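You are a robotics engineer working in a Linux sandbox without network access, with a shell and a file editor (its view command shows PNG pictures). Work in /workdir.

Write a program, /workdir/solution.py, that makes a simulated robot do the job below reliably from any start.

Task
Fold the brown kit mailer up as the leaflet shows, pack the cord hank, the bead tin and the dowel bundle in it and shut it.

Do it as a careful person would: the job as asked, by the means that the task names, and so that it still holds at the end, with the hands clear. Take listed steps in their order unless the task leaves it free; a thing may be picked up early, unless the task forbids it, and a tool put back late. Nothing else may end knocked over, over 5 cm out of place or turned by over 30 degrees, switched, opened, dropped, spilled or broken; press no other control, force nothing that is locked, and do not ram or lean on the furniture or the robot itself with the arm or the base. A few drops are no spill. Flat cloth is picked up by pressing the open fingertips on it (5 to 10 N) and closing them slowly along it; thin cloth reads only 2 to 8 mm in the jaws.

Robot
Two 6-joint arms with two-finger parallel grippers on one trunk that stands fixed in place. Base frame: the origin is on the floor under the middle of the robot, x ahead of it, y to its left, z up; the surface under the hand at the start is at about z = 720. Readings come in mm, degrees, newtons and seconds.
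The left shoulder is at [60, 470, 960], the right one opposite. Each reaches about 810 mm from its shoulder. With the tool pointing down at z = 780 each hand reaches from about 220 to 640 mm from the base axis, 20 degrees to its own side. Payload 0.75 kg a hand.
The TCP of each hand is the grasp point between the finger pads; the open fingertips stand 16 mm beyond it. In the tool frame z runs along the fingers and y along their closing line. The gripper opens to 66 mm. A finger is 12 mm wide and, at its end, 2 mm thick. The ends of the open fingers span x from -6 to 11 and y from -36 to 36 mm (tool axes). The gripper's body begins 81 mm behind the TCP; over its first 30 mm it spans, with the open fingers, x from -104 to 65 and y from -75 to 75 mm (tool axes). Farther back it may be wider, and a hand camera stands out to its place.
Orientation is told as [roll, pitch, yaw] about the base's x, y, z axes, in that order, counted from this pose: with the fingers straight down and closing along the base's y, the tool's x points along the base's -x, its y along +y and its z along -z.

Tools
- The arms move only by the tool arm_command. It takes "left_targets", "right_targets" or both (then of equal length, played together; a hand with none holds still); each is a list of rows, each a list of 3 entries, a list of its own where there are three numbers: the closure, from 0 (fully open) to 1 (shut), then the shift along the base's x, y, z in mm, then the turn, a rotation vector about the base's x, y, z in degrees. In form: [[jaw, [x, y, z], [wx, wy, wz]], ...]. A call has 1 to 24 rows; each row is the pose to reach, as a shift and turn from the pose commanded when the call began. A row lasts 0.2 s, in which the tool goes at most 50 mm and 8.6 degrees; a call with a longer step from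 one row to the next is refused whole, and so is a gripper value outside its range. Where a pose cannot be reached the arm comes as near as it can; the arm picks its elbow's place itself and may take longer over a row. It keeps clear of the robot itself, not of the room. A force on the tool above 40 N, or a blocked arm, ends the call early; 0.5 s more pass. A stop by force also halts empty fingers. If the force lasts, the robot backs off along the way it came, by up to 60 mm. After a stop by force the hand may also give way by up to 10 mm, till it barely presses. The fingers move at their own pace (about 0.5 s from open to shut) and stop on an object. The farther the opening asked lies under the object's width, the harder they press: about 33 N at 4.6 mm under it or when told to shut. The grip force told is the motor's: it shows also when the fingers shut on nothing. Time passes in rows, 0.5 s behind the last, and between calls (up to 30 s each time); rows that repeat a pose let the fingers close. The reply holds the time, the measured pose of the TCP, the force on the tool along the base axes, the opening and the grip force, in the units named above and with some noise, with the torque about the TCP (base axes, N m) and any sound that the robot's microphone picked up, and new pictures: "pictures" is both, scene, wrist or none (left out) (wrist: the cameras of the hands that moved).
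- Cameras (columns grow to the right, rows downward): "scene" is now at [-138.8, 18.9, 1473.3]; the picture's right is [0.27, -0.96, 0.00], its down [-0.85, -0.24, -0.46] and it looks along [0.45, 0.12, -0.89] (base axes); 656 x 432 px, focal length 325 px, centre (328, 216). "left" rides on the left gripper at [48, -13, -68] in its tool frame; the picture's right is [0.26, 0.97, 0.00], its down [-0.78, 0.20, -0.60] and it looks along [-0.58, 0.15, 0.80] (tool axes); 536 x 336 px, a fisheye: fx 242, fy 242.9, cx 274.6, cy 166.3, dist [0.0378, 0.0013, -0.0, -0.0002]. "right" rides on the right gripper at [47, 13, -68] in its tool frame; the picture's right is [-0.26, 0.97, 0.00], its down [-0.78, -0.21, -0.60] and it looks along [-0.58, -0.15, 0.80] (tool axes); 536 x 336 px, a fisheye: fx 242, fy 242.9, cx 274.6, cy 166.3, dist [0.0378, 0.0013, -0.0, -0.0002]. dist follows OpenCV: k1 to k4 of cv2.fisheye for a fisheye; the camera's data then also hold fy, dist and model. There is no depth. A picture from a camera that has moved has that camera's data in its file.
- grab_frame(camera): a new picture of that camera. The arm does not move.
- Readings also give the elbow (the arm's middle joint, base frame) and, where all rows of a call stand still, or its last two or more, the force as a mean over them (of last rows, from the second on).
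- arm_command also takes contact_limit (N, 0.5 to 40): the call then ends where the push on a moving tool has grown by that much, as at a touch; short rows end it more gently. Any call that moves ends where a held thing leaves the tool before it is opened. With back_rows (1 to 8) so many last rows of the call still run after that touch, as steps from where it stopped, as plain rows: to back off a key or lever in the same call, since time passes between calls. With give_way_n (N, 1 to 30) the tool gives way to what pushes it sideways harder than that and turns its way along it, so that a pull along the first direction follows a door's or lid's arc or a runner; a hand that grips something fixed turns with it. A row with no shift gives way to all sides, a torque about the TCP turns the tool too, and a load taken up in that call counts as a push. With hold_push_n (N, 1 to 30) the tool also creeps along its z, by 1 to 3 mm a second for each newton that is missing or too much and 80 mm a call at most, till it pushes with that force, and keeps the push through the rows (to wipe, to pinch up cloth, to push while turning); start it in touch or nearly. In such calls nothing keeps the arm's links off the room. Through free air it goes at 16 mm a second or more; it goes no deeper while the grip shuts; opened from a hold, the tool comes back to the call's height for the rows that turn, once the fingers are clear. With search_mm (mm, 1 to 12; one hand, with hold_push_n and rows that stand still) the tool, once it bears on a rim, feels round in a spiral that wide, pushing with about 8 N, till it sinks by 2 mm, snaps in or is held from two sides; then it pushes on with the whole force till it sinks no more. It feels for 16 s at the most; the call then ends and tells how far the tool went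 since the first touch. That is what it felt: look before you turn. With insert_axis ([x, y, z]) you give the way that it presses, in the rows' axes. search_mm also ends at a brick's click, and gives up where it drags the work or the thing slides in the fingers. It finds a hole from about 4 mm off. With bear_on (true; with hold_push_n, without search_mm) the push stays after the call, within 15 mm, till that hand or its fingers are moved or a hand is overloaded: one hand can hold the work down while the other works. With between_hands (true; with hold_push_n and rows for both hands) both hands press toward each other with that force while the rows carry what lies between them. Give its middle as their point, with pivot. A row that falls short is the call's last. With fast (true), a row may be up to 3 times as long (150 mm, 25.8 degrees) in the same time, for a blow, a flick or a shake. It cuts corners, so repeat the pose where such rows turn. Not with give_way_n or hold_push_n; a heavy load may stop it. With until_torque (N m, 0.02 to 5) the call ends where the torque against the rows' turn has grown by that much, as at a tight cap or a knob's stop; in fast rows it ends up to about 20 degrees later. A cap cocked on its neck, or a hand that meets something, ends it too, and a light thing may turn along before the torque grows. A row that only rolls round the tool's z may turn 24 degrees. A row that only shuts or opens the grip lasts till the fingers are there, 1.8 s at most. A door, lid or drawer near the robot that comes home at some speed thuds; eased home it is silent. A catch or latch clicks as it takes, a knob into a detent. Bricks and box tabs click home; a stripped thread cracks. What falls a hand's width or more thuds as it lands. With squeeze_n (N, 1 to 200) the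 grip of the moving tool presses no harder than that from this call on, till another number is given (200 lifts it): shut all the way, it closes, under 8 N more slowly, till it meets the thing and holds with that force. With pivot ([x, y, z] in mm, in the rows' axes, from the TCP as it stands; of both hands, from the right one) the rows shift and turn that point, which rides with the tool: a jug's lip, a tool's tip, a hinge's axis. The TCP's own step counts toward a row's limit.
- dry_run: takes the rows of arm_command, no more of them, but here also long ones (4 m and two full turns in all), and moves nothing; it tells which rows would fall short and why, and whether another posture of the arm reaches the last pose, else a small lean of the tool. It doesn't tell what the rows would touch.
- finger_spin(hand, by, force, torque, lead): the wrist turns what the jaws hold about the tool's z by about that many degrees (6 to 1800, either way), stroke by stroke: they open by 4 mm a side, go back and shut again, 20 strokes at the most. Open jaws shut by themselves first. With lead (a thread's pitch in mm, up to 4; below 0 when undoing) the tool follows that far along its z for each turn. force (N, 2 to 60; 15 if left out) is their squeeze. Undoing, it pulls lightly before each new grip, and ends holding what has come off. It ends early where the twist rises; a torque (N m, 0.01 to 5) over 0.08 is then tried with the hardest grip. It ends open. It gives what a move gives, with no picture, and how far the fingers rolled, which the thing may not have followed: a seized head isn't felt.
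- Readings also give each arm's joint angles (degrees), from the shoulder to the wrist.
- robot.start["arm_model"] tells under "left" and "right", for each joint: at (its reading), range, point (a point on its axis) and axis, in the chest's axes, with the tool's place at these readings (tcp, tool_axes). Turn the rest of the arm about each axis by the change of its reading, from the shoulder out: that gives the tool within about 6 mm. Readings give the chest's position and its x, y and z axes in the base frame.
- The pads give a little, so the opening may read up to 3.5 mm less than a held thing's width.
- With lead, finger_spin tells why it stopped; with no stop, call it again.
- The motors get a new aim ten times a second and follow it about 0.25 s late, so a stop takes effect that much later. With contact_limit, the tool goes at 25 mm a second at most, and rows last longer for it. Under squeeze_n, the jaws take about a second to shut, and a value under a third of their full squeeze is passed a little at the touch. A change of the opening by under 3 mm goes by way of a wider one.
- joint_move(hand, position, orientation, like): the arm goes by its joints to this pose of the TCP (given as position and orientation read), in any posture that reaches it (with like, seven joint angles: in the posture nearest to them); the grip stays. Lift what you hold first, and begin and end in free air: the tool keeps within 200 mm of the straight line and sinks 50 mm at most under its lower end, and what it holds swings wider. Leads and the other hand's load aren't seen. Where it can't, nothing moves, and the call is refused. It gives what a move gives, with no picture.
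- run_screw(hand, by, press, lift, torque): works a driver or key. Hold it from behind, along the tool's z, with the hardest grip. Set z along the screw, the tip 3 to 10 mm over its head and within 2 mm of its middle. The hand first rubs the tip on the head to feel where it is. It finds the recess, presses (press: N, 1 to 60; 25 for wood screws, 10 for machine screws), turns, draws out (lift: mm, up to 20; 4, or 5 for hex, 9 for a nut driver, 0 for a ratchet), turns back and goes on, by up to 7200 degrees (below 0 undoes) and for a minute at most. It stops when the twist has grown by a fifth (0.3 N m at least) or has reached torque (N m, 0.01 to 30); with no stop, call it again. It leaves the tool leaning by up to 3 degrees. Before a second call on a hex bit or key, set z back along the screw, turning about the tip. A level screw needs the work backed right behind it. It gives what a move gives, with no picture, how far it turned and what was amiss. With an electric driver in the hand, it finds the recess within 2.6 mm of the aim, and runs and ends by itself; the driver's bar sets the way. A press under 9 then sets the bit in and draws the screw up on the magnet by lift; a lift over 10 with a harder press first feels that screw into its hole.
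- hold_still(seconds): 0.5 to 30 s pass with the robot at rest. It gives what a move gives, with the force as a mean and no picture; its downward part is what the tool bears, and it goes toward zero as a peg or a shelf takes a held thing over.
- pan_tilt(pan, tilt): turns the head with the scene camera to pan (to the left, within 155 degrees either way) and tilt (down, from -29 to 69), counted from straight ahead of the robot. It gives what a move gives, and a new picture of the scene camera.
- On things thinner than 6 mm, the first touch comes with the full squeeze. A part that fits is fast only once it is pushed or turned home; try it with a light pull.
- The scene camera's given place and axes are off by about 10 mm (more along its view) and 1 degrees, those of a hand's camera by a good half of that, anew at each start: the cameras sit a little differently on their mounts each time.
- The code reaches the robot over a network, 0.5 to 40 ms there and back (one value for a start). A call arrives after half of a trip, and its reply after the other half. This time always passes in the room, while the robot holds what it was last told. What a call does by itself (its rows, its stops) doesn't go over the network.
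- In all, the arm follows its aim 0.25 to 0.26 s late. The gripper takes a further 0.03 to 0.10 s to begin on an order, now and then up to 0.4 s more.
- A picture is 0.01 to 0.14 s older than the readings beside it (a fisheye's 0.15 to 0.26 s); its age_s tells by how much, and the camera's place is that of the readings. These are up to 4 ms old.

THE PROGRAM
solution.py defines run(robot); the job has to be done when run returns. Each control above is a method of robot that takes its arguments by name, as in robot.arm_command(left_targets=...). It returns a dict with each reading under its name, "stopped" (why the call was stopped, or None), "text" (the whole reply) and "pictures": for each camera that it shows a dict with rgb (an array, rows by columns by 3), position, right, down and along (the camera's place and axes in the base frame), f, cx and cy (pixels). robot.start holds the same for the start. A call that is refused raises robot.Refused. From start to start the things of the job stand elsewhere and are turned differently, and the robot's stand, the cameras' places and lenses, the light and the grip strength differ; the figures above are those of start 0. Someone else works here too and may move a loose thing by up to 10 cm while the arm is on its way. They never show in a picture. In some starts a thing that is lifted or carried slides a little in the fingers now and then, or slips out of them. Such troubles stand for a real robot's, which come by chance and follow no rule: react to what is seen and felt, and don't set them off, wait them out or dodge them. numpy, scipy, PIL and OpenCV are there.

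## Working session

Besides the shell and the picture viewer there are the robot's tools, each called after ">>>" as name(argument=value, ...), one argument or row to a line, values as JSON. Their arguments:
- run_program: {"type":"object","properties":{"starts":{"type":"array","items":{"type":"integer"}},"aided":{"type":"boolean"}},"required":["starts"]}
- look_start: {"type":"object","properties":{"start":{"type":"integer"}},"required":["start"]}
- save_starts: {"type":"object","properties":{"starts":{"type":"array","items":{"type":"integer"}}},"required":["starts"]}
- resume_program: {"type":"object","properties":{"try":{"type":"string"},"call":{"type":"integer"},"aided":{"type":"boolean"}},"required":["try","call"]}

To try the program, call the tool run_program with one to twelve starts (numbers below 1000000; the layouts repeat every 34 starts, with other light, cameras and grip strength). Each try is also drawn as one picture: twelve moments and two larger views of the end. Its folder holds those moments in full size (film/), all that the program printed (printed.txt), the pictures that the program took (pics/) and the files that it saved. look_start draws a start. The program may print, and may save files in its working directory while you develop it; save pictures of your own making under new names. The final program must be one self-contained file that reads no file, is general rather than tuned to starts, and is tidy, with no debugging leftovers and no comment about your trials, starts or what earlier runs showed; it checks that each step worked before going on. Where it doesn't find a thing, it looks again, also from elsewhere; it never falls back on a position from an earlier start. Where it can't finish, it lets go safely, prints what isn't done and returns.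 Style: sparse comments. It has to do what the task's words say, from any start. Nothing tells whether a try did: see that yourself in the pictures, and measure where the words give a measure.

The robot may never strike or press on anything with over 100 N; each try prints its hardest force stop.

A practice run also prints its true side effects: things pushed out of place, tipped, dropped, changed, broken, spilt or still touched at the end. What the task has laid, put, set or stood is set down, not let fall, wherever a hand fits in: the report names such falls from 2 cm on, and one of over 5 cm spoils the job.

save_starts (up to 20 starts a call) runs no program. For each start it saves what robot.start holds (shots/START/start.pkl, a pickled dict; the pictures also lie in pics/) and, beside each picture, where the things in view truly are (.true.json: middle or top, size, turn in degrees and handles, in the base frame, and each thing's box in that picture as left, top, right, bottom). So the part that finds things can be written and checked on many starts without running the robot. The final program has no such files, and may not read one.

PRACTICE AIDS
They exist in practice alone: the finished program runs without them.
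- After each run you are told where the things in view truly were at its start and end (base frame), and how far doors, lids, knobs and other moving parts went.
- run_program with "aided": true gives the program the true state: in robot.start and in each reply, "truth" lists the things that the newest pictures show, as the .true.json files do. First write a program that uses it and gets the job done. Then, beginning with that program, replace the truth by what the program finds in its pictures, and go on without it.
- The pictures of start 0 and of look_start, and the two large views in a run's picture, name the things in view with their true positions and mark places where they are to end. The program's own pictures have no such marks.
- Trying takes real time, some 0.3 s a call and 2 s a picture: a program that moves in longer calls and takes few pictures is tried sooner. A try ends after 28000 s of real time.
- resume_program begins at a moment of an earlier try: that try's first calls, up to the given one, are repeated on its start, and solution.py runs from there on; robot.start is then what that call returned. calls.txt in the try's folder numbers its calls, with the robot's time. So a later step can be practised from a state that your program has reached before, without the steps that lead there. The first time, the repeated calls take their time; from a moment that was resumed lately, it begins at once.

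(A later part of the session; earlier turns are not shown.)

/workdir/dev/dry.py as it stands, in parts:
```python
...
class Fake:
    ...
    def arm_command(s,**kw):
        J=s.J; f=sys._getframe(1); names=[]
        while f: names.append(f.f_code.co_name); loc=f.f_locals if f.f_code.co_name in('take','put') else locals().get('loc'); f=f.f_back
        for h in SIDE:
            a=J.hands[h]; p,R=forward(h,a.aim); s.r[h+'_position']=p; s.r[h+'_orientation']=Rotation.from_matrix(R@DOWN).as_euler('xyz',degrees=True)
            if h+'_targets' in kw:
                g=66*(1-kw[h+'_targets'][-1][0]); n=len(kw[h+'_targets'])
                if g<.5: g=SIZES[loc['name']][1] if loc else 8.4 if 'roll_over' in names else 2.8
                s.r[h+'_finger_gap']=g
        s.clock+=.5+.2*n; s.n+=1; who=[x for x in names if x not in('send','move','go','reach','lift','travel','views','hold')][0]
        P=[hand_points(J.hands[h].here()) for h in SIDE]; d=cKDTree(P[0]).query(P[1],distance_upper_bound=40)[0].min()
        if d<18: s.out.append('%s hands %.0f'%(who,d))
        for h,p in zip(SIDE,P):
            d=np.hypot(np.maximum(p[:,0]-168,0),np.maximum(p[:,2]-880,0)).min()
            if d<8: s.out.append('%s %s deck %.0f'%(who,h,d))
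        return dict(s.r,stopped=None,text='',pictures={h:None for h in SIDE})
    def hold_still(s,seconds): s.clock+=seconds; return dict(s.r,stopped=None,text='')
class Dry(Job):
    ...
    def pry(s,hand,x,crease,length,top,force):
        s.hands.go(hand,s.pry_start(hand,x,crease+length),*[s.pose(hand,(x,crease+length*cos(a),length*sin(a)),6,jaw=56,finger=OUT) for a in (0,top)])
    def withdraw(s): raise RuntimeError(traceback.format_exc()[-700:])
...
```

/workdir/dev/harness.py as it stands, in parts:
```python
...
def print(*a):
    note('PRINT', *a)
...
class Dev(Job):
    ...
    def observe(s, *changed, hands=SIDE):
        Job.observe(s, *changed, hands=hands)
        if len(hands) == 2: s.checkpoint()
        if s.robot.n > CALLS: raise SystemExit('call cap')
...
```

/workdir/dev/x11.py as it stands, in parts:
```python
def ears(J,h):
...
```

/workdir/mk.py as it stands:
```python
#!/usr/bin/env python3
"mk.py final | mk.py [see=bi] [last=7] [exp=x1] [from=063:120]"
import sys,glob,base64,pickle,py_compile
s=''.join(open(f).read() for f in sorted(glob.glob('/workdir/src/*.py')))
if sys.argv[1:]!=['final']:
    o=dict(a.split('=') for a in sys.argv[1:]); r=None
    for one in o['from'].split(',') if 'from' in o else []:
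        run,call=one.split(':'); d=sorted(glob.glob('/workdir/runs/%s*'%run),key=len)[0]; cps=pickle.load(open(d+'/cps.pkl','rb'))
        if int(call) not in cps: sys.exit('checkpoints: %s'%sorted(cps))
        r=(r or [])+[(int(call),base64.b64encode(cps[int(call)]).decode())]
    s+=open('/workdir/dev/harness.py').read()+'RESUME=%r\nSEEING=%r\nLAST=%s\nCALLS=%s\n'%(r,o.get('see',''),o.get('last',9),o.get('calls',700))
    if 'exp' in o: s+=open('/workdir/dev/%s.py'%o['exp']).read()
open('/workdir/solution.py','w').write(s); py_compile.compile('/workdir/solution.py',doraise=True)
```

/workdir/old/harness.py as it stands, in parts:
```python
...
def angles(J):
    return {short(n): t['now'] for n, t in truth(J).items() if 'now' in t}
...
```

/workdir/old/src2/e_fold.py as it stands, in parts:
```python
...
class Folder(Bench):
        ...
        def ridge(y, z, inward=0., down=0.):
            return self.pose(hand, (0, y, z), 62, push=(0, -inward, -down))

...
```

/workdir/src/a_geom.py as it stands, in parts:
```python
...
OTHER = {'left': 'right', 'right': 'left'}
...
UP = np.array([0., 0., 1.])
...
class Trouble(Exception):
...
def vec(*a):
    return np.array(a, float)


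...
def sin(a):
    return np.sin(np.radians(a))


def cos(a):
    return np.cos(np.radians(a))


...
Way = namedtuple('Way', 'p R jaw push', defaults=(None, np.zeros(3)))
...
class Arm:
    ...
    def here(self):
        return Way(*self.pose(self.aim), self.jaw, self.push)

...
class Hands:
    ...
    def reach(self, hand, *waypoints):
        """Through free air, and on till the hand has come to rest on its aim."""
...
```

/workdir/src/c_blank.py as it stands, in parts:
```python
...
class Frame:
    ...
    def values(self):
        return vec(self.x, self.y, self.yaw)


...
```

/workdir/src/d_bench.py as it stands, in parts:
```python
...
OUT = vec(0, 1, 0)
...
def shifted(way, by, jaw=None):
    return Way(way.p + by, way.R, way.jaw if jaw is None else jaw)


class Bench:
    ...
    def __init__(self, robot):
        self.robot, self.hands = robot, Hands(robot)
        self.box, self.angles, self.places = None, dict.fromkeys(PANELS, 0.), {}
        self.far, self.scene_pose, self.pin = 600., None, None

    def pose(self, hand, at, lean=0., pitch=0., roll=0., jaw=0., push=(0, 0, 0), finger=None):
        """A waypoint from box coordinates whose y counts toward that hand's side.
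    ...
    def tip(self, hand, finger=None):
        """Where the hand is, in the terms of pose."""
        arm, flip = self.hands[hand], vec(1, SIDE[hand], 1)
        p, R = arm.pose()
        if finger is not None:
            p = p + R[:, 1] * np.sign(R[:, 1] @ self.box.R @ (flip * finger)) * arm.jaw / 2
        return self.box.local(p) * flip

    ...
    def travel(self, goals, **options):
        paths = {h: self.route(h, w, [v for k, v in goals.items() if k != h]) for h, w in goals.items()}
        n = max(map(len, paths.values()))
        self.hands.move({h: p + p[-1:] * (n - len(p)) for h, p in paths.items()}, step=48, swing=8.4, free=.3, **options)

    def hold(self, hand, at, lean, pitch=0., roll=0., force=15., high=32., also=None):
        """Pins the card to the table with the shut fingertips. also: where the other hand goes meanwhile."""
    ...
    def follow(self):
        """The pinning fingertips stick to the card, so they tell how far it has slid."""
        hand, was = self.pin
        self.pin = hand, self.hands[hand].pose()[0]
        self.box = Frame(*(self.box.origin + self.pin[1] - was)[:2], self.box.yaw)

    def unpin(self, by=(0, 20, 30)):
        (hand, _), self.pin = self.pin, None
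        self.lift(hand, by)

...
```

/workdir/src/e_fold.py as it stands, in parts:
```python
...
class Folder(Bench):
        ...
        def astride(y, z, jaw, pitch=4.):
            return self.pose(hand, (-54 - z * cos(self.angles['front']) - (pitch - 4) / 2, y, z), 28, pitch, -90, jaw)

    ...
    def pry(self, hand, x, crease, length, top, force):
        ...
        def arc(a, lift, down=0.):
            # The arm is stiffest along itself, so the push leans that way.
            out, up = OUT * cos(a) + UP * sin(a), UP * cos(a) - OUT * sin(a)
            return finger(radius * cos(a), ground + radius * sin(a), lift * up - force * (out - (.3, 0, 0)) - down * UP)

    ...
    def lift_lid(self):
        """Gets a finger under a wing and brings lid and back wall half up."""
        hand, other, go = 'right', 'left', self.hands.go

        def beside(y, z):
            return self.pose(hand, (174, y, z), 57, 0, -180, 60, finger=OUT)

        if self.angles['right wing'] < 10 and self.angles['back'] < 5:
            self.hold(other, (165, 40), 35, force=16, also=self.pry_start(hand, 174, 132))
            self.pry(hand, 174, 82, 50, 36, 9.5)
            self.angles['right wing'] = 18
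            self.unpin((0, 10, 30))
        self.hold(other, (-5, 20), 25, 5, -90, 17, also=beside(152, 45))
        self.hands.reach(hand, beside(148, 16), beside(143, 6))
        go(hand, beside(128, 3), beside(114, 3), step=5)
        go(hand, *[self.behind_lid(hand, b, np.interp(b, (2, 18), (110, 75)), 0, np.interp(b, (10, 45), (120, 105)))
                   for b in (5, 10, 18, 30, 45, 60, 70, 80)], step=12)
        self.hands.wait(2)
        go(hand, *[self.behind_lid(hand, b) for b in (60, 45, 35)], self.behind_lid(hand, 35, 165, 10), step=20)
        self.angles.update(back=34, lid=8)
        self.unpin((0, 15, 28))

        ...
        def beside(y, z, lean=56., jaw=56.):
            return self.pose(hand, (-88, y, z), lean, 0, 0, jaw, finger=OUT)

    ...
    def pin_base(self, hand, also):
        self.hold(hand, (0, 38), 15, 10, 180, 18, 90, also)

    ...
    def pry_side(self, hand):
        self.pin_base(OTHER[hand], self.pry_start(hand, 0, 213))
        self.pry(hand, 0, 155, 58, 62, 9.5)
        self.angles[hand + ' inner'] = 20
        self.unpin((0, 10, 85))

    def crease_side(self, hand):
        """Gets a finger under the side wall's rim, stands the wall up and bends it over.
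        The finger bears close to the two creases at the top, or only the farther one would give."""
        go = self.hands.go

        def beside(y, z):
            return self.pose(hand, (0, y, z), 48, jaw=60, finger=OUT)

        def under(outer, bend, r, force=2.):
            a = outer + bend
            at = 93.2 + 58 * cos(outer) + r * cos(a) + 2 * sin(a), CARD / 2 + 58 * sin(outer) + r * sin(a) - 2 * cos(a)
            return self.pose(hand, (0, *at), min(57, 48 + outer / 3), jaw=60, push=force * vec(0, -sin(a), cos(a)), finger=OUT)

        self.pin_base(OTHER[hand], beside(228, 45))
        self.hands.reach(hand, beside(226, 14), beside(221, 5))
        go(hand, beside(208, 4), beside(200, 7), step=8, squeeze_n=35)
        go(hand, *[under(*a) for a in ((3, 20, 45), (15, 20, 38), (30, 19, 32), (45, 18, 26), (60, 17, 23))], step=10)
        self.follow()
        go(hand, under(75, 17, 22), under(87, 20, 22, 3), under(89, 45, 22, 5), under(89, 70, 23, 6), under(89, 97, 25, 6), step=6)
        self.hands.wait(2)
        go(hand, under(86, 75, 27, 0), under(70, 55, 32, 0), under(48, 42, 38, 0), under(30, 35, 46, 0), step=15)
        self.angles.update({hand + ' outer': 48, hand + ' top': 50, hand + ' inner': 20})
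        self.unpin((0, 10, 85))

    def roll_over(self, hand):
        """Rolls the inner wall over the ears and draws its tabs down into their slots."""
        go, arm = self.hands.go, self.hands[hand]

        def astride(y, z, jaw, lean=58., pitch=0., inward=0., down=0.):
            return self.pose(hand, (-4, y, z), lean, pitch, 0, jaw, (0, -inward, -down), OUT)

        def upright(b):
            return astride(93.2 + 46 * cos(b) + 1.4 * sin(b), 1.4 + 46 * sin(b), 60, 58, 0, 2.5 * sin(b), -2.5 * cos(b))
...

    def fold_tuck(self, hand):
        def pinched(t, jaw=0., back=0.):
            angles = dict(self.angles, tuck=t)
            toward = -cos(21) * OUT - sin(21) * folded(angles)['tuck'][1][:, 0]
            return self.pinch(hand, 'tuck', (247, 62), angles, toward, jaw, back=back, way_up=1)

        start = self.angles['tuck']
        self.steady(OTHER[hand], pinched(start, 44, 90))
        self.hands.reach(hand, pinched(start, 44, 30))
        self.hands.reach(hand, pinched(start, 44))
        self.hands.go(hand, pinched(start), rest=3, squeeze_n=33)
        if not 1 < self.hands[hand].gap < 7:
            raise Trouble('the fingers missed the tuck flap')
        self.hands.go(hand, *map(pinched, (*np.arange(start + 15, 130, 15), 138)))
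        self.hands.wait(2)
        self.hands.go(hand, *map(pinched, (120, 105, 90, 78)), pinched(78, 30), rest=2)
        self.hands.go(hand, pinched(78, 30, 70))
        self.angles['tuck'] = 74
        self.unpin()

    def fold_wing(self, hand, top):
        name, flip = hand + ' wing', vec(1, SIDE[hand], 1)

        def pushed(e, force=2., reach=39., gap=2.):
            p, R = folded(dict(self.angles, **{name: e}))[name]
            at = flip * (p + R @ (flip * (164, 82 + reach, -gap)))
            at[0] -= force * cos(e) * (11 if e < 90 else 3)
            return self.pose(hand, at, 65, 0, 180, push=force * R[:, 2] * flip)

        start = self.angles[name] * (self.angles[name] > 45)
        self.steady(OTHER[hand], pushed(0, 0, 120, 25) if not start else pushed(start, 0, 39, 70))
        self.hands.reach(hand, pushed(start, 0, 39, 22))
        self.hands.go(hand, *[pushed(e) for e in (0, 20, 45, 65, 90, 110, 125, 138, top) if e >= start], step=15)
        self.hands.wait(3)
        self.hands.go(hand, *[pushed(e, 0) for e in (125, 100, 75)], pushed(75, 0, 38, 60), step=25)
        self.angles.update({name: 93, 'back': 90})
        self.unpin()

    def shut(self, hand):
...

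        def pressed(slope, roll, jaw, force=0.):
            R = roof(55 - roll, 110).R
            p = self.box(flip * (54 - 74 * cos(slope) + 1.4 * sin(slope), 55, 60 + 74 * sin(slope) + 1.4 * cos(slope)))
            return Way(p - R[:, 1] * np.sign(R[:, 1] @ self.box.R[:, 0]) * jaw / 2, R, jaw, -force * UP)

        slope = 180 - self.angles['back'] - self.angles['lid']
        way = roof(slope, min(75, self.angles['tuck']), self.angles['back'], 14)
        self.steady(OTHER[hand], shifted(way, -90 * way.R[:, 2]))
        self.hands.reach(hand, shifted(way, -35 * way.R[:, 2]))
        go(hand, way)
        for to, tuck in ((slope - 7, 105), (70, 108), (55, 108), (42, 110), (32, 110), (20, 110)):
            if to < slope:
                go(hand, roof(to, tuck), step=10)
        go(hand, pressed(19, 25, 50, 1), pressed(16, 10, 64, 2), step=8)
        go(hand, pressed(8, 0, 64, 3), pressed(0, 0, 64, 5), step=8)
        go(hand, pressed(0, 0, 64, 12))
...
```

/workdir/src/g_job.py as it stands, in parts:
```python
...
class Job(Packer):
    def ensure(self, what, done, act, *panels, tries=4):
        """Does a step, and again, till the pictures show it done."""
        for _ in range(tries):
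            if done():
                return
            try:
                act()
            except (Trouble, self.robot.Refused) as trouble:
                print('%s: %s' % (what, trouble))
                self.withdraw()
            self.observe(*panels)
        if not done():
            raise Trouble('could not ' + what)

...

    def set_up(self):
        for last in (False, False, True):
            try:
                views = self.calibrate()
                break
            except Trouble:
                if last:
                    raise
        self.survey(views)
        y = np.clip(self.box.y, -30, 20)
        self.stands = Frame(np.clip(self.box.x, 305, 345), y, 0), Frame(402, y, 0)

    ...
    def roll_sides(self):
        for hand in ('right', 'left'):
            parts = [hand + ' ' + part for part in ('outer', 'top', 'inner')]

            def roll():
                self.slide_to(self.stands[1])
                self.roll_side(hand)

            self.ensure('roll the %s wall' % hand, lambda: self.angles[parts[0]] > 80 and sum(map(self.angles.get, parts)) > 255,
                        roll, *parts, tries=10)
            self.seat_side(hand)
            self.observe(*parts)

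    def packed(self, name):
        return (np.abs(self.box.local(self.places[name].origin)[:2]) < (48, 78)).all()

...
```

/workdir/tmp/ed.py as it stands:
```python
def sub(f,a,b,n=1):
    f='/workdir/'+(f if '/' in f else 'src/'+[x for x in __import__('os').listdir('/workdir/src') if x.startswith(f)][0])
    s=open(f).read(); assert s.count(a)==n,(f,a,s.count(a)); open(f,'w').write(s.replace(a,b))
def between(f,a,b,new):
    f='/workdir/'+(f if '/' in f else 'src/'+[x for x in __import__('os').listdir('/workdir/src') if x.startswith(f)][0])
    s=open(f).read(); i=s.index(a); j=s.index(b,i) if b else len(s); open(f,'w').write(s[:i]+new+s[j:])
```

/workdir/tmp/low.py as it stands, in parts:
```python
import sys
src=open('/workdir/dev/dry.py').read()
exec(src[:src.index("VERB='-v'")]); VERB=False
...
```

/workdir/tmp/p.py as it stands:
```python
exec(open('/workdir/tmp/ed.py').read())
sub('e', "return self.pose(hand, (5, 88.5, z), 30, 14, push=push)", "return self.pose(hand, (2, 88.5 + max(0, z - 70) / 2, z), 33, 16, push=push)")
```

```bash
cd /workdir; cp -r src tmp/src_077; python3 - <<'E'
exec(open('/workdir/tmp/ed.py').read())
sub('e',"self.pry(hand, 0, 155, 58, 62, 9.5)\n        self.angles[hand + ' inner'] = 20","self.pry(hand, 0, 155, 58, 46, 9.5)\n        self.angles[hand + ' inner'] = 14")
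sub('e',"beside(226, 14), beside(221, 5))\n        go(hand, beside(208, 4), beside(200, 7)","beside(227, 14), beside(223, 4))\n        go(hand, beside(209, 3), beside(200, 6)")
sub('e',"lift * up - force * (out - (.3, 0, 0)) - down * UP)","lift * up - force * (1 - a / 170) * (out - (.3, 0, 0)) - down * UP)")
sub('e',"self.pry(hand, 174, 82, 50, 36, 9.5)\n            self.angles['right wing'] = 18","self.pry(hand, 174, 82, 50, 32, 9.5)\n            self.angles['right wing'] = 14")
sub('e',"if self.angles['right wing'] < 10 and","if self.angles['right wing'] < 8 and")
sub('e',"go(hand, beside(128, 3), beside(114, 3), step=5)","go(hand, beside(128, 3), beside(114, 3), beside(depth, 3), step=5)")
sub('e',"np.interp(b, (2, 18), (110, 75))","np.interp(b, (2, 16), (depth - 4, 75))")
sub('e',"        self.hold(other, (-5, 20), 25, 5, -90, 17, also=beside(152, 45))\n","        depth = np.interp(self.angles['right wing'], (14, 28), (106, 92))\n        self.hold(other, (-5, 20), 25, 5, -90, 17, also=beside(152, 45))\n")
between('e',"    def roll_over(self","    def fold_tuck(",'''    def astride(self, hand, y, z, jaw, lean, pitch, inward=0., down=0.):
        return self.pose(hand, (-4, y, z), lean, pitch, 0, jaw, (0, -inward, -down), OUT)

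    def roll_over(self, hand):
        """Rolls the inner wall over the ears. The inner finger bears far from the creases, which are stiff."""
        go = self.hands.go

        def upright(b):
            return self.astride(hand, 93.2 + 46 * cos(b) + 1.4 * sin(b), 1.4 + 46 * sin(b), 60, 58, 0, 2.5 * sin(b), -2.5 * cos(b))

        def rolled(a, lean, pitch=22., radius=41.):
            y, z = 86.3 - radius * cos(a) - 1.4 * sin(a), 59.4 - radius * sin(a) + 1.4 * cos(a)
            jaw = (96 - y) / cos(lean)
            return self.astride(hand, 96, z - jaw * sin(lean), jaw, lean, pitch, 2)

        self.pin_base(OTHER[hand], self.astride(hand, 180, 50, 60, 58, 0))
        self.hands.reach(hand, self.astride(hand, 165, 34, 60, 58, 0), self.astride(hand, 140, 26, 60, 58, 0))
        go(hand, *map(upright, (50, 65, 80, 89)), step=10, squeeze_n=35)
        self.follow()
        go(hand, rolled(-12, 36, 0), rolled(0, 22, 6), rolled(20, 16, 16), rolled(42, 11), step=8, swing=5)
        self.follow()
        self.unpin((0, 22, 85))
        go(hand, rolled(55, 4), rolled(68, -3), step=5, swing=4)
        self.angles.update({hand + ' outer': 90, hand + ' top': 75, hand + ' inner': 100})
        self.latch(hand)

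    def latch(self, hand):
        """Shuts the fingers on the doubled wall and draws the tabs down into their slots."""
        go, arm = self.hands.go, self.hands[hand]

        def gripped(z, jaw=0., down=0., lean=2.):
            return self.pose(hand, (-4, 90.3, z), lean, 22, 0, jaw, (0, 0, -down))

        self.hands.heard = ''
        if self.tip(hand)[2] > 60:
            self.travel({hand: gripped(95, 40)})
            self.hands.reach(hand, gripped(72, 40))
            go(hand, gripped(42, 40), step=12)
        else:
            go(hand, self.astride(hand, 96, 27, 20, 0, 22, 1), self.astride(hand, 95, 40, 13, 4, 22, 1), step=4)
        for _ in range(2):
            go(hand, gripped(43, 10), gripped(43), rest=5, squeeze_n=20)
            for force in (12, 18, 22, 24, 26, 26, 26):
                z = self.tip(hand)[2]
                if self.hands.heard.count('click') > 1 or z < 22:
                    break
                go(hand, gripped(z - 1, 0, force), step=3, rest=2)
            way = Way(*arm.pose(), 0)
            go(hand, way, way._replace(jaw=18), rest=1)
            if 'click' in self.hands.heard:
                self.latched.add(hand)
                break
        go(hand, gripped(self.tip(hand)[2], 30), gripped(85, 34))

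    def roll_side(self, hand):
        outer, bend = self.angles[hand + ' outer'], self.angles[hand + ' top'] + self.angles[hand + ' inner']
        (self.latch if outer > 78 and bend > 160 else self.roll_over if outer > 25 and bend > 42 else
         self.crease_side if outer + bend > 8 else self.pry_side)(hand)

    def press_ridge(self, hand, at, lean, pitch, force, also=None):
        """Sets the breadth of the shut fingertips across a side wall's ridge."""
        def above(z, down=0.):
            return self.pose(hand, (*at, z), lean, pitch, -90, push=(0, 0, -down))

        self.travel({hand: above(95), **({OTHER[hand]: also} if also else {})})
        self.hands.reach(hand, above(72))
        self.hands.go(hand, above(63), above(63, 7), step=3, rest=1)
        self.pin = hand, self.hands[hand].pose()[0]
        if not 56 < self.tip(hand)[2] < 72:
            raise Trouble("the %s hand missed the side wall's ridge" % hand)
        self.hands.go(hand, above(63, force), rest=3)

    def seat_side(self, hand):
        self.press_ridge(hand, (0, 87), 3, 16, 20)
        self.unpin((0, 0, 30))

    def steady(self, hand, also):
        """Holds the box down by a side wall."""
        def gripped(z, jaw=0., down=0.):
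            return self.pose(hand, (-12, 89.8, z), 4, 16, 180, jaw, (0, 0, -down))

        self.travel({hand: gripped(88, 32), OTHER[hand]: also})
        self.hands.reach(hand, gripped(70, 32))
        self.hands.go(hand, gripped(45, 32), gripped(45), step=13, rest=3, squeeze_n=33)
        if not 4 < self.hands[hand].gap < 14:
            raise Trouble('the %s hand missed the side wall' % hand)
        self.hands.go(hand, gripped(45, 0, 10), gripped(45, 0, 20), rest=1)
        self.pin = hand, self.hands[hand].pose()[0]

    def let_go(self):
        hand = self.pin[0]
        way = shifted(self.hands[hand].here(), 0)
        self.hands.go(hand, way, way, way._replace(jaw=28), rest=1)
        self.unpin((-10, 3, 42))

''')
sub('e',"self.angles['tuck'] = 74\n        self.unpin()","self.angles['tuck'] = 74\n        self.let_go()")
sub('e',"self.angles.update({name: 93, 'back': 90})\n        self.unpin()","self.angles.update({name: 93, 'back': 90})\n        self.let_go()")
sub('e',"push=force * R[:, 2] * flip)","push=force * (R[:, 2] * flip - max(0, cos(e)) * UP))")
sub('e',"self.steady(OTHER[hand], shifted(way, -90 * way.R[:, 2]))","self.press_ridge(OTHER[hand], (-10, 91), 22, 8, 15, shifted(way, -90 * way.R[:, 2]))")
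sub('d',"self.far, self.scene_pose, self.pin = 600., None, None","self.far, self.scene_pose, self.pin, self.latched = 600., None, None, set()")
between('g',"    def ensure(","    def set_up(",'''    def attempt(self, what, done, act, panels, tries):
        """Does a step, and again, till the pictures show it done."""
        for _ in range(tries):
            if done():
                break
            try:
                act()
            except (Trouble, self.robot.Refused) as trouble:
                print('%s: %s' % (what, trouble))
                self.withdraw()
            self.observe(*panels)
        return done()

    def ensure(self, what, done, act, *panels, tries=4):
        if not self.attempt(what, done, act, panels, tries):
            raise Trouble('could not ' + what)

    def within(self, low, high, *panels):
        return lambda: all(low <= self.angles[name] <= high for name in panels)

    def slide_to(self, goal):
        slide, near = (self.carry, vec(16, 28, 6)) if self.angles['front'] > 70 else (self.drag, vec(12, 20, 4))
        for slack, go_about in ((1, self.attempt), (1.6, self.attempt)):
            there = go_about('slide the mailer into place', lambda: (np.abs(self.box.values() - goal.values()) < slack * near).all(),
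                             lambda: slide(goal), (), 2)
        if not there:
            raise Trouble('could not slide the mailer into place')

''')
sub('g',"for slack, go_about in ((1, self.attempt), (1.6, self.attempt)):\n            there = go_about('slide the mailer into place', lambda: (np.abs(self.box.values() - goal.values()) < slack * near).all(),\n                             lambda: slide(goal), (), 2)\n        if not there:\n            raise Trouble('could not slide the mailer into place')",
"what, off = 'slide the mailer into place', lambda: (np.abs(self.box.values() - goal.values()) / near).max()\n        self.attempt(what, lambda: off() < 1, lambda: slide(goal), (), 2)\n        self.ensure(what, lambda: off() < 1.6, lambda: slide(goal))")
between('g',"            self.ensure('roll the %s wall'","    def packed(",'''            self.ensure('roll the %s wall' % hand, lambda: hand in self.latched, roll, *parts, tries=10)
            self.attempt('seat the %s wall' % hand, iter((False, True)).__next__, lambda: self.seat_side(hand), parts, 1)

''')
sub('dev/dry.py',"8.4 if 'roll_over' in names else 2.8","8.4 if 'latch' in names or 'steady' in names else 2.8")
sub('dev/dry.py',"return dict(s.r,stopped=None,text='',pictures","return dict(s.r,stopped=None,text='heard: click, click' if 'latch' in names and s.r['left_finger_gap']==8.4 or s.r['right_finger_gap']==8.4 else '',pictures")
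E
time python3 dev/dry.py 0 7 11 32 23
```

```text
0 319 calls 853 s cpu 8: park dowe [ 355 -247    6]>[ 360 -280    0]; park cord [363 245 143]>[360 330   0]; roll_over hands 12; put hands 16
7 318 calls 852 s cpu 8: park dowe [ 448 -257   89]>[ 450 -330    0]; park cord [456 221 -76]>[460 280   0]; roll_over hands 12; put hands 16
11 321 calls 866 s cpu 8: park dowe [ 408 -199  103]>[ 410 -280    0]; park bead [ 443  304 -135]>[440 330   0]; roll_over hands 12; put hands 16
32 317 calls 848 s cpu 8: park cord [ 580  199 -103]>[530 230  90]; park bead [309 169  80]>[310 280   0]; roll_over hands 12; put hands 16
23 322 calls 873 s cpu 9: park dowe [ 438 -190  140]>[ 440 -280    0]; park bead [ 433  296 -180]>[430 330   0]; roll_over hands 12; put hands 16
real	0m41.471s
user	0m41.255s
sys	0m0.117s
```

```bash
cd /workdir; python3 - <<'E'
exec(open('/workdir/tmp/ed.py').read())
sub('e',"rolled(20, 16, 16), rolled(42, 11), step=8","rolled(20, 17, 16), rolled(40, 13), step=8")
E
./mk.py calls=650
```

```text
(no output)
```

>>> run_program(
  starts=[15,23,30,32,4,9],
  aided=true,
)

```text
start 15: the program ran to its end; ended at 1039 s after 447 calls; force stops 0; side effects: none; picture: runs/078_start15/film.png
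truly, at the start (base frame, mm): brown kit mailer middle [263.0, -130.0, 721.0], turned -108.0 degrees; cord hank middle [404.0, 172.0, 730.0], turned -134.0 degrees; brown kit mailer inside top [267.0, -131.0, 723.0], turned -108.0 degrees; bead tin middle [480.0, 22.0, 730.0], turned 38.0 degrees; dowel bundle middle [415.0, -389.0, 728.0], turned 65.0 degrees; brown kit mailer right lid wing middle [390.0, -278.0, 721.0], turned to 0.0 degrees (shut 90.0, open 0.0); brown kit mailer left wall top middle [310.0, 18.0, 721.0], turned to 0.0 degrees (shut 90.0, open 0.0); brown kit mailer left inner wall middle [320.0, 48.0, 721.0], turned to 0.0 degrees (shut 90.0, open 0.0); brown kit mailer left outer wall middle [300.0, -13.0, 721.0], turned to -0.0 degrees (shut 90.0, open 0.0); brown kit mailer tuck flap middle [494.0, -203.0, 721.0], turned to -0.0 degrees (shut 90.0, open 0.0); brown kit mailer left front ear middle [220.0, 3.0, 721.0], turned to -0.0 degrees (shut 90.0, open 0.0); brown kit mailer lid middle [420.0, -179.0, 721.0], turned to -0.0 degrees (shut 90.0, open 0.0); brown kit mailer left back ear middle [375.0, -46.0, 721.0], turned to 0.0 degrees (shut 90.0, open 0.0); brown kit mailer right back ear middle [307.0, -263.0, 721.0], turned to 0.0 degrees (shut 90.0, open 0.0); brown kit mailer front wall middle [184.0, -105.0, 721.0], turned to 0.0 degrees (shut 90.0, open 0.0); brown kit mailer back wall middle [343.0, -155.0, 721.0], turned to -0.0 degrees (shut 90.0, open 0.0)
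truly, at the end (base frame, mm): brown kit mailer middle [402.0, -3.0, 721.0], turned -86.0 degrees; cord hank middle [431.0, 18.0, 733.0], turned -85.0 degrees; brown kit mailer inside top [406.0, -2.0, 723.0], turned -86.0 degrees; bead tin middle [429.0, -47.0, 733.0], turned -19.0 degrees; dowel bundle middle [387.0, -6.0, 731.0], turned 95.0 degrees; brown kit mailer left wall top middle [395.0, 87.0, 780.0], turned to 88.8 degrees (shut 90.0, open 0.0); brown kit mailer right wall top middle [408.0, -93.0, 779.0], turned to 93.7 degrees (shut 90.0, open 0.0); brown kit mailer right lid wing middle [474.0, -101.0, 832.0], turned to -2.0 degrees (shut 90.0, open 0.0); brown kit mailer left lid wing middle [459.0, 105.0, 832.0], turned to -2.2 degrees (shut 90.0, open 0.0); brown kit mailer left front ear middle [362.0, 85.0, 751.0], turned to 89.4 degrees (shut 90.0, open 0.0); brown kit mailer right front ear middle [375.0, -95.0, 751.0], turned to 89.4 degrees (shut 90.0, open 0.0); brown kit mailer left outer wall middle [395.0, 91.0, 751.0], turned to 89.5 degrees (shut 90.0, open 0.0); brown kit mailer right outer wall middle [408.0, -96.0, 751.0], turned to 89.5 degrees (shut 90.0, open 0.0); brown kit mailer left inner wall middle [395.0, 83.0, 751.0], turned to 90.5 degrees (shut 90.0, open 0.0); brown kit mailer right inner wall middle [408.0, -89.0, 751.0], turned to 85.6 degrees (shut 90.0, open 0.0); brown kit mailer tuck flap middle [447.0, 1.0, 892.0], turned to 76.7 degrees (shut 90.0, open 0.0)
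truly, parts that move: brown kit mailer right lid wing turns from 90 (shut) to 0 (open) degrees: 0 at the start, -15.6 to 37.4 on the way, -2 at the end; brown kit mailer left wall top turns from 90 (shut) to 0 (open) degrees: 0 at the start, -0.7 to 96.1 on the way, 88.8 at the end; brown kit mailer left inner wall turns from 90 (shut) to 0 (open) degrees: 0 at the start, 0 to 108.4 on the way, 90.5 at the end; brown kit mailer left outer wall turns from 90 (shut) to 0 (open) degrees: -0 at the start, -0.4 to 90.6 on the way, 89.5 at the end; brown kit mailer tuck flap turns from 90 (shut) to 0 (open) degrees: -0 at the start, -0.6 to 137.9 on the way, 76.7 at the end; brown kit mailer left front ear turns from 90 (shut) to 0 (open) degrees: -0 at the start, -18.2 to 153.4 on the way, 89.4 at the end; brown kit mailer lid turns from 90 (shut) to 0 (open) degrees: -0 at the start, -6.4 to 8.2 on the way, -6.1 at the end; brown kit mailer left back ear turns from 90 (shut) to 0 (open) degrees: 0 at the start, -17.7 to 143.1 on the way, 89.4 at the end

start 23: the program ran to its end; ended at 1138 s after 485 calls; force stops 0; side effects: none; picture: runs/078_start23/film.png
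truly, at the start (base frame, mm): brown kit mailer middle [282.0, 138.0, 721.0], turned -102.0 degrees; cord hank middle [528.0, 389.0, 730.0], turned 69.0 degrees; brown kit mailer inside top [286.0, 138.0, 723.0], turned -102.0 degrees; bead tin middle [433.0, 296.0, 730.0], turned -180.0 degrees; dowel bundle middle [438.0, -190.0, 728.0], turned 140.0 degrees; brown kit mailer right back ear middle [338.0, 11.0, 721.0], turned to 0.0 degrees (shut 90.0, open 0.0); brown kit mailer right lid wing middle [422.0, 4.0, 721.0], turned to 0.0 degrees (shut 90.0, open 0.0); brown kit mailer right outer wall middle [256.0, 19.0, 721.0], turned to -0.0 degrees (shut 90.0, open 0.0); brown kit mailer right wall top middle [250.0, -13.0, 721.0], turned to 0.0 degrees (shut 90.0, open 0.0); brown kit mailer right inner wall middle [243.0, -44.0, 721.0], turned to 0.0 degrees (shut 90.0, open 0.0); brown kit mailer back wall middle [363.0, 121.0, 721.0], turned to -0.0 degrees (shut 90.0, open 0.0); yellow cord peg middle [327.0, 467.0, 730.0], turned -90.0 degrees; brown kit mailer lid middle [443.0, 105.0, 721.0], turned to -0.0 degrees (shut 90.0, open 0.0); brown kit mailer right front ear middle [178.0, 44.0, 721.0], turned to -0.0 degrees (shut 90.0, open 0.0); brown kit mailer left inner wall middle [320.0, 321.0, 721.0], turned to 0.0 degrees (shut 90.0, open 0.0); brown kit mailer tuck flap middle [519.0, 89.0, 721.0], turned to -0.0 degrees (shut 90.0, open 0.0)
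truly, at the end (base frame, mm): brown kit mailer middle [417.0, 30.0, 721.0], turned -93.0 degrees; cord hank middle [449.0, 54.0, 733.0], turned -93.0 degrees; brown kit mailer inside top [421.0, 30.0, 723.0], turned -93.0 degrees; bead tin middle [439.0, -17.0, 733.0], turned 117.0 degrees; dowel bundle middle [402.0, 32.0, 731.0], turned -93.0 degrees; brown kit mailer right wall top middle [412.0, -60.0, 779.0], turned to 95.0 degrees (shut 90.0, open 0.0); brown kit mailer left wall top middle [422.0, 120.0, 780.0], turned to 88.7 degrees (shut 90.0, open 0.0); brown kit mailer right lid wing middle [476.0, -77.0, 832.0], turned to -2.2 degrees (shut 90.0, open 0.0); brown kit mailer left lid wing middle [487.0, 129.0, 832.0], turned to -2.7 degrees (shut 90.0, open 0.0); brown kit mailer left front ear middle [389.0, 122.0, 751.0], turned to 89.4 degrees (shut 90.0, open 0.0); brown kit mailer right front ear middle [379.0, -58.0, 751.0], turned to 89.4 degrees (shut 90.0, open 0.0); brown kit mailer right outer wall middle [412.0, -64.0, 751.0], turned to 89.5 degrees (shut 90.0, open 0.0); brown kit mailer left outer wall middle [422.0, 123.0, 751.0], turned to 89.5 degrees (shut 90.0, open 0.0); brown kit mailer right inner wall middle [412.0, -57.0, 750.0], turned to 85.5 degrees (shut 90.0, open 0.0); brown kit mailer left inner wall middle [421.0, 116.0, 751.0], turned to 90.6 degrees (shut 90.0, open 0.0); brown kit mailer tuck flap middle [462.0, 27.0, 892.0], turned to 76.4 degrees (shut 90.0, open 0.0)
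truly, parts that move: brown kit mailer right back ear turns from 90 (shut) to 0 (open) degrees: 0 at the start, -19.4 to 146 on the way, 89.4 at the end; brown kit mailer right lid wing turns from 90 (shut) to 0 (open) degrees: 0 at the start, -18.5 to 42.4 on the way, -2.2 at the end; brown kit mailer right outer wall turns from 90 (shut) to 0 (open) degrees: -0 at the start, -9.2 to 90.6 on the way, 89.5 at the end; brown kit mailer right wall top turns from 90 (shut) to 0 (open) degrees: 0 at the start, -0.4 to 98.1 on the way, 95 at the end; brown kit mailer right inner wall turns from 90 (shut) to 0 (open) degrees: 0 at the start, 0 to 107.4 on the way, 85.5 at the end; brown kit mailer back wall turns from 90 (shut) to 0 (open) degrees: -0 at the start, -0 to 96.1 on the way, 85.5 at the end; brown kit mailer lid turns from 90 (shut) to 0 (open) degrees: -0 at the start, -5.1 to 8.5 on the way, -5.1 at the end; brown kit mailer right front ear turns from 90 (shut) to 0 (open) degrees: -0 at the start, -20 to 150.4 on the way, 89.4 at the end

start 30: the program ran to its end; ended at 1145 s after 467 calls; force stops 0; side effects: none; picture: runs/078_start30/film.png
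truly, at the start (base frame, mm): brown kit mailer middle [300.0, 156.0, 721.0], turned -123.0 degrees; cord hank middle [501.0, 425.0, 730.0], turned 30.0 degrees; brown kit mailer inside top [303.0, 154.0, 723.0], turned -123.0 degrees; bead tin middle [509.0, 316.0, 730.0], turned -41.0 degrees; dowel bundle middle [479.0, -193.0, 728.0], turned 166.0 degrees; yellow cord peg middle [327.0, 467.0, 730.0], turned -90.0 degrees; green cord peg middle [492.0, 518.0, 730.0], turned -90.0 degrees; green swag cord middle [422.0, 560.0, 725.0]; brown kit mailer left inner wall middle [402.0, 313.0, 721.0], turned to 0.0 degrees (shut 90.0, open 0.0); brown kit mailer left wall top middle [384.0, 286.0, 721.0], turned to 0.0 degrees (shut 90.0, open 0.0); yellow cord peg middle [327.0, 603.0, 730.0], turned -90.0 degrees; brown kit mailer left front ear middle [294.0, 296.0, 721.0], turned to -0.0 degrees (shut 90.0, open 0.0); yellow swag cord middle [239.0, 535.0, 724.0]; brown kit mailer left outer wall middle [367.0, 259.0, 721.0], turned to -0.0 degrees (shut 90.0, open 0.0); green cord peg middle [492.0, 602.0, 730.0], turned -90.0 degrees; brown kit mailer right back ear middle [307.0, 17.0, 721.0], turned to 0.0 degrees (shut 90.0, open 0.0)
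truly, at the end (base frame, mm): brown kit mailer middle [413.0, 21.0, 721.0], turned -86.0 degrees; cord hank middle [441.0, 47.0, 733.0], turned -87.0 degrees; brown kit mailer inside top [417.0, 21.0, 723.0], turned -86.0 degrees; bead tin middle [436.0, -18.0, 733.0], turned -80.0 degrees; dowel bundle middle [399.0, 24.0, 731.0], turned -86.0 degrees; brown kit mailer left lid wing middle [452.0, 105.0, 834.0], turned to 91.1 degrees (shut 90.0, open 0.0); brown kit mailer left wall top middle [408.0, 111.0, 779.0], turned to 91.5 degrees (shut 90.0, open 0.0); brown kit mailer right wall top middle [419.0, -69.0, 779.0], turned to 93.6 degrees (shut 90.0, open 0.0); brown kit mailer right lid wing middle [486.0, -78.0, 832.0], turned to -2.0 degrees (shut 90.0, open 0.0); brown kit mailer left front ear middle [375.0, 109.0, 751.0], turned to 89.4 degrees (shut 90.0, open 0.0); brown kit mailer right front ear middle [387.0, -71.0, 751.0], turned to 89.4 degrees (shut 90.0, open 0.0); brown kit mailer left outer wall middle [408.0, 114.0, 751.0], turned to 89.5 degrees (shut 90.0, open 0.0); brown kit mailer left inner wall middle [408.0, 107.0, 751.0], turned to 87.8 degrees (shut 90.0, open 0.0); brown kit mailer right outer wall middle [419.0, -73.0, 751.0], turned to 89.5 degrees (shut 90.0, open 0.0); brown kit mailer right inner wall middle [419.0, -65.0, 751.0], turned to 85.7 degrees (shut 90.0, open 0.0); brown kit mailer tuck flap middle [460.0, 24.0, 892.0], turned to 76.6 degrees (shut 90.0, open 0.0)
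truly, parts that move: brown kit mailer left inner wall turns from 90 (shut) to 0 (open) degrees: 0 at the start, 0 to 110.8 on the way, 87.8 at the end; brown kit mailer left wall top turns from 90 (shut) to 0 (open) degrees: 0 at the start, -0.5 to 97.6 on the way, 91.5 at the end; brown kit mailer left front ear turns from 90 (shut) to 0 (open) degrees: -0 at the start, -21.5 to 149.8 on the way, 89.4 at the end; brown kit mailer left outer wall turns from 90 (shut) to 0 (open) degrees: -0 at the start, -0.1 to 90.5 on the way, 89.5 at the end; brown kit mailer right back ear turns from 90 (shut) to 0 (open) degrees: 0 at the start, -18.7 to 147.2 on the way, 89.4 at the end; brown kit mailer left back ear turns from 90 (shut) to 0 (open) degrees: 0 at the start, -18.7 to 143.4 on the way, 89.4 at the end; brown kit mailer front wall turns from 90 (shut) to 0 (open) degrees: 0 at the start, 0 to 145.8 on the way, 85.7 at the end; brown kit mailer back wall turns from 90 (shut) to 0 (open) degrees: -0 at the start, -0 to 92 on the way, 84.8 at the end

start 32: the program ran to its end; ended at 1051 s after 460 calls; force stops 0; side effects: none; picture: runs/078_start32/film.png
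truly, at the start (base frame, mm): brown kit mailer middle [333.0, -71.0, 721.0], turned -61.0 degrees; cord hank middle [580.0, 199.0, 730.0], turned -103.0 degrees; brown kit mailer inside top [336.0, -69.0, 723.0], turned -61.0 degrees; bead tin middle [309.0, 169.0, 730.0], turned 80.0 degrees; dowel bundle middle [518.0, -376.0, 728.0], turned -107.0 degrees; brown kit mailer left lid wing middle [426.0, 100.0, 721.0], turned to 0.0 degrees (shut 90.0, open 0.0); brown kit mailer left back ear middle [348.0, 68.0, 721.0], turned to 0.0 degrees (shut 90.0, open 0.0); yellow cord peg middle [377.0, 267.0, 730.0], turned -90.0 degrees; brown kit mailer right outer wall middle [393.0, -178.0, 721.0], turned to -0.0 degrees (shut 90.0, open 0.0); brown kit mailer right wall top middle [409.0, -206.0, 721.0], turned to 0.0 degrees (shut 90.0, open 0.0); brown kit mailer right front ear middle [318.0, -210.0, 721.0], turned to -0.0 degrees (shut 90.0, open 0.0); brown kit mailer right inner wall middle [425.0, -234.0, 721.0], turned to 0.0 degrees (shut 90.0, open 0.0); brown kit mailer left inner wall middle [241.0, 91.0, 721.0], turned to 0.0 degrees (shut 90.0, open 0.0); brown kit mailer left wall top middle [257.0, 63.0, 721.0], turned to 0.0 degrees (shut 90.0, open 0.0); brown kit mailer left outer wall middle [273.0, 35.0, 721.0], turned to -0.0 degrees (shut 90.0, open 0.0); brown kit mailer right back ear middle [460.0, -130.0, 721.0], turned to 0.0 degrees (shut 90.0, open 0.0)
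truly, at the end (base frame, mm): brown kit mailer middle [403.0, -8.0, 721.0], turned -93.0 degrees; cord hank middle [436.0, 11.0, 733.0], turned -93.0 degrees; brown kit mailer inside top [407.0, -8.0, 723.0], turned -93.0 degrees; bead tin middle [428.0, -54.0, 733.0], turned -9.0 degrees; dowel bundle middle [384.0, -15.0, 731.0], turned -95.0 degrees; brown kit mailer left wall top middle [408.0, 82.0, 780.0], turned to 87.9 degrees (shut 90.0, open 0.0); brown kit mailer right wall top middle [398.0, -98.0, 779.0], turned to 91.4 degrees (shut 90.0, open 0.0); brown kit mailer right lid wing middle [463.0, -115.0, 832.0], turned to -2.0 degrees (shut 90.0, open 0.0); brown kit mailer left lid wing middle [474.0, 91.0, 832.0], turned to -1.3 degrees (shut 90.0, open 0.0); brown kit mailer left front ear middle [375.0, 84.0, 751.0], turned to 89.4 degrees (shut 90.0, open 0.0); brown kit mailer right front ear middle [365.0, -96.0, 751.0], turned to 89.4 degrees (shut 90.0, open 0.0); brown kit mailer left outer wall middle [408.0, 85.0, 751.0], turned to 89.5 degrees (shut 90.0, open 0.0); brown kit mailer right outer wall middle [398.0, -101.0, 751.0], turned to 89.5 degrees (shut 90.0, open 0.0); brown kit mailer left inner wall middle [408.0, 78.0, 751.0], turned to 91.4 degrees (shut 90.0, open 0.0); brown kit mailer right inner wall middle [398.0, -94.0, 751.0], turned to 87.9 degrees (shut 90.0, open 0.0); brown kit mailer tuck flap middle [450.0, -11.0, 892.0], turned to 76.0 degrees (shut 90.0, open 0.0)
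truly, parts that move: brown kit mailer left lid wing turns from 90 (shut) to 0 (open) degrees: 0 at the start, -11.9 to 0.4 on the way, -1.3 at the end; brown kit mailer left back ear turns from 90 (shut) to 0 (open) degrees: 0 at the start, -18.4 to 142.5 on the way, 89.4 at the end; brown kit mailer right outer wall turns from 90 (shut) to 0 (open) degrees: -0 at the start, -0 to 90.7 on the way, 89.5 at the end; brown kit mailer right wall top turns from 90 (shut) to 0 (open) degrees: 0 at the start, -0.7 to 93.9 on the way, 91.4 at the end; brown kit mailer right front ear turns from 90 (shut) to 0 (open) degrees: -0 at the start, -10.7 to 154.3 on the way, 89.4 at the end; brown kit mailer right inner wall turns from 90 (shut) to 0 (open) degrees: 0 at the start, 0 to 109.9 on the way, 87.9 at the end; brown kit mailer left inner wall turns from 90 (shut) to 0 (open) degrees: 0 at the start, 0 to 102.9 on the way, 91.4 at the end; brown kit mailer left wall top turns from 90 (shut) to 0 (open) degrees: 0 at the start, -1.1 to 93.7 on the way, 87.9 at the end

start 4: the program ran to its end; ended at 1041 s after 448 calls; force stops 0; side effects: none; picture: runs/078_start4/film.png
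truly, at the start (base frame, mm): brown kit mailer middle [348.0, -2.0, 721.0], turned -82.0 degrees; cord hank middle [635.0, 168.0, 730.0], turned 73.0 degrees; brown kit mailer inside top [352.0, -1.0, 723.0], turned -82.0 degrees; bead tin middle [604.0, 278.0, 730.0], turned 96.0 degrees; dowel bundle middle [568.0, -299.0, 728.0], turned 166.0 degrees; brown kit mailer left inner wall middle [320.0, 183.0, 721.0], turned to 0.0 degrees (shut 90.0, open 0.0); yellow cord peg middle [427.0, 317.0, 730.0], turned -90.0 degrees; brown kit mailer left wall top middle [325.0, 152.0, 721.0], turned to 0.0 degrees (shut 90.0, open 0.0); brown kit mailer left back ear middle [412.0, 123.0, 721.0], turned to 0.0 degrees (shut 90.0, open 0.0); brown kit mailer left outer wall middle [330.0, 120.0, 721.0], turned to -0.0 degrees (shut 90.0, open 0.0); brown kit mailer right front ear middle [284.0, -126.0, 721.0], turned to -0.0 degrees (shut 90.0, open 0.0); brown kit mailer right outer wall middle [366.0, -123.0, 721.0], turned to -0.0 degrees (shut 90.0, open 0.0); brown kit mailer right wall top middle [371.0, -155.0, 721.0], turned to 0.0 degrees (shut 90.0, open 0.0); brown kit mailer right inner wall middle [375.0, -186.0, 721.0], turned to 0.0 degrees (shut 90.0, open 0.0); brown kit mailer left lid wing middle [496.0, 125.0, 721.0], turned to 0.0 degrees (shut 90.0, open 0.0); yellow swag cord middle [339.0, 385.0, 724.0]
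truly, at the end (base frame, mm): brown kit mailer middle [402.0, 0.0, 721.0], turned -90.0 degrees; cord hank middle [434.0, 21.0, 733.0], turned 90.0 degrees; brown kit mailer inside top [406.0, 0.0, 723.0], turned -90.0 degrees; bead tin middle [423.0, -42.0, 733.0], turned 36.0 degrees; dowel bundle middle [386.0, 0.0, 731.0], turned -91.0 degrees; brown kit mailer right wall top middle [401.0, -90.0, 780.0], turned to 88.2 degrees (shut 90.0, open 0.0); brown kit mailer left wall top middle [403.0, 90.0, 780.0], turned to 90.1 degrees (shut 90.0, open 0.0); brown kit mailer right lid wing middle [467.0, -104.0, 832.0], turned to -2.8 degrees (shut 90.0, open 0.0); brown kit mailer left lid wing middle [468.0, 103.0, 832.0], turned to -1.9 degrees (shut 90.0, open 0.0); brown kit mailer right front ear middle [368.0, -90.0, 751.0], turned to 89.4 degrees (shut 90.0, open 0.0); brown kit mailer left front ear middle [370.0, 91.0, 751.0], turned to 89.4 degrees (shut 90.0, open 0.0); brown kit mailer right outer wall middle [401.0, -93.0, 751.0], turned to 89.5 degrees (shut 90.0, open 0.0); brown kit mailer left outer wall middle [403.0, 94.0, 751.0], turned to 89.5 degrees (shut 90.0, open 0.0); brown kit mailer right inner wall middle [401.0, -86.0, 751.0], turned to 91.1 degrees (shut 90.0, open 0.0); brown kit mailer left inner wall middle [403.0, 87.0, 751.0], turned to 89.2 degrees (shut 90.0, open 0.0); brown kit mailer tuck flap middle [448.0, 0.0, 892.0], turned to 75.5 degrees (shut 90.0, open 0.0)
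truly, parts that move: brown kit mailer left inner wall turns from 90 (shut) to 0 (open) degrees: 0 at the start, 0 to 102.7 on the way, 89.2 at the end; brown kit mailer left wall top turns from 90 (shut) to 0 (open) degrees: 0 at the start, -1.2 to 96.9 on the way, 90.1 at the end; brown kit mailer left back ear turns from 90 (shut) to 0 (open) degrees: 0 at the start, -18.5 to 142.3 on the way, 89.4 at the end; brown kit mailer left outer wall turns from 90 (shut) to 0 (open) degrees: -0 at the start, -1.1 to 90.5 on the way, 89.5 at the end; brown kit mailer right front ear turns from 90 (shut) to 0 (open) degrees: -0 at the start, -14.9 to 146.9 on the way, 89.4 at the end; brown kit mailer right outer wall turns from 90 (shut) to 0 (open) degrees: -0 at the start, -0 to 90.6 on the way, 89.5 at the end; brown kit mailer right wall top turns from 90 (shut) to 0 (open) degrees: 0 at the start, -0.5 to 97.9 on the way, 88.2 at the end; brown kit mailer right inner wall turns from 90 (shut) to 0 (open) degrees: 0 at the start, 0 to 112.5 on the way, 91.1 at the end

start 9: the program ran to its end; ended at 1022 s after 430 calls; force stops 0; side effects: none; picture: runs/078_start9/film.png
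truly, at the start (base frame, mm): brown kit mailer middle [326.0, 46.0, 721.0], turned -85.0 degrees; cord hank middle [383.0, 362.0, 730.0], turned -64.0 degrees; brown kit mailer inside top [330.0, 47.0, 723.0], turned -85.0 degrees; bead tin middle [496.0, 369.0, 730.0], turned 176.0 degrees; dowel bundle middle [532.0, -147.0, 728.0], turned -83.0 degrees; yellow cord peg middle [377.0, 467.0, 730.0], turned -90.0 degrees; yellow swag cord middle [289.0, 535.0, 724.0]; green cord peg middle [542.0, 518.0, 730.0], turned -90.0 degrees; brown kit mailer left inner wall middle [309.0, 232.0, 721.0], turned to 0.0 degrees (shut 90.0, open 0.0); green swag cord middle [472.0, 560.0, 725.0]; yellow cord peg middle [377.0, 603.0, 730.0], turned -90.0 degrees; brown kit mailer left wall top middle [312.0, 201.0, 721.0], turned to 0.0 degrees (shut 90.0, open 0.0); brown kit mailer right front ear middle [256.0, -74.0, 721.0], turned to -0.0 degrees (shut 90.0, open 0.0); brown kit mailer front wall middle [244.0, 39.0, 721.0], turned to 0.0 degrees (shut 90.0, open 0.0); brown kit mailer left back ear middle [397.0, 167.0, 721.0], turned to 0.0 degrees (shut 90.0, open 0.0); brown kit mailer right outer wall middle [338.0, -76.0, 721.0], turned to -0.0 degrees (shut 90.0, open 0.0)
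truly, at the end (base frame, mm): brown kit mailer middle [398.0, 25.0, 721.0], turned -92.0 degrees; cord hank middle [430.0, 47.0, 733.0], turned -90.0 degrees; brown kit mailer inside top [402.0, 25.0, 723.0], turned -92.0 degrees; bead tin middle [421.0, -20.0, 733.0], turned 114.0 degrees; dowel bundle middle [384.0, 25.0, 731.0], turned -92.0 degrees; brown kit mailer right wall top middle [395.0, -65.0, 779.0], turned to 93.7 degrees (shut 90.0, open 0.0); brown kit mailer left wall top middle [401.0, 115.0, 780.0], turned to 88.9 degrees (shut 90.0, open 0.0); brown kit mailer right lid wing middle [460.0, -80.0, 832.0], turned to -2.3 degrees (shut 90.0, open 0.0); brown kit mailer left lid wing middle [466.0, 126.0, 832.0], turned to -2.0 degrees (shut 90.0, open 0.0); brown kit mailer right front ear middle [362.0, -64.0, 751.0], turned to 89.4 degrees (shut 90.0, open 0.0); brown kit mailer left front ear middle [368.0, 116.0, 751.0], turned to 89.4 degrees (shut 90.0, open 0.0); brown kit mailer right outer wall middle [395.0, -69.0, 751.0], turned to 89.5 degrees (shut 90.0, open 0.0); brown kit mailer left outer wall middle [401.0, 119.0, 751.0], turned to 89.5 degrees (shut 90.0, open 0.0); brown kit mailer right inner wall middle [395.0, -61.0, 751.0], turned to 85.6 degrees (shut 90.0, open 0.0); brown kit mailer left inner wall middle [400.0, 111.0, 751.0], turned to 90.4 degrees (shut 90.0, open 0.0); brown kit mailer tuck flap middle [444.0, 24.0, 892.0], turned to 77.0 degrees (shut 90.0, open 0.0)
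truly, parts that move: brown kit mailer left inner wall turns from 90 (shut) to 0 (open) degrees: 0 at the start, 0 to 105.5 on the way, 90.4 at the end; brown kit mailer left wall top turns from 90 (shut) to 0 (open) degrees: 0 at the start, -0.6 to 96.3 on the way, 88.9 at the end; brown kit mailer right front ear turns from 90 (shut) to 0 (open) degrees: -0 at the start, -14.2 to 149.6 on the way, 89.4 at the end; brown kit mailer front wall turns from 90 (shut) to 0 (open) degrees: 0 at the start, 0 to 142.3 on the way, 85.1 at the end; brown kit mailer left back ear turns from 90 (shut) to 0 (open) degrees: 0 at the start, -19.9 to 143 on the way, 89.4 at the end; brown kit mailer right outer wall turns from 90 (shut) to 0 (open) degrees: -0 at the start, -1.1 to 90.8 on the way, 89.5 at the end; brown kit mailer left outer wall turns from 90 (shut) to 0 (open) degrees: -0 at the start, -0.7 to 90.5 on the way, 89.5 at the end; brown kit mailer right inner wall turns from 90 (shut) to 0 (open) degrees: 0 at the start, 0 to 104.7 on the way, 85.6 at the end
```

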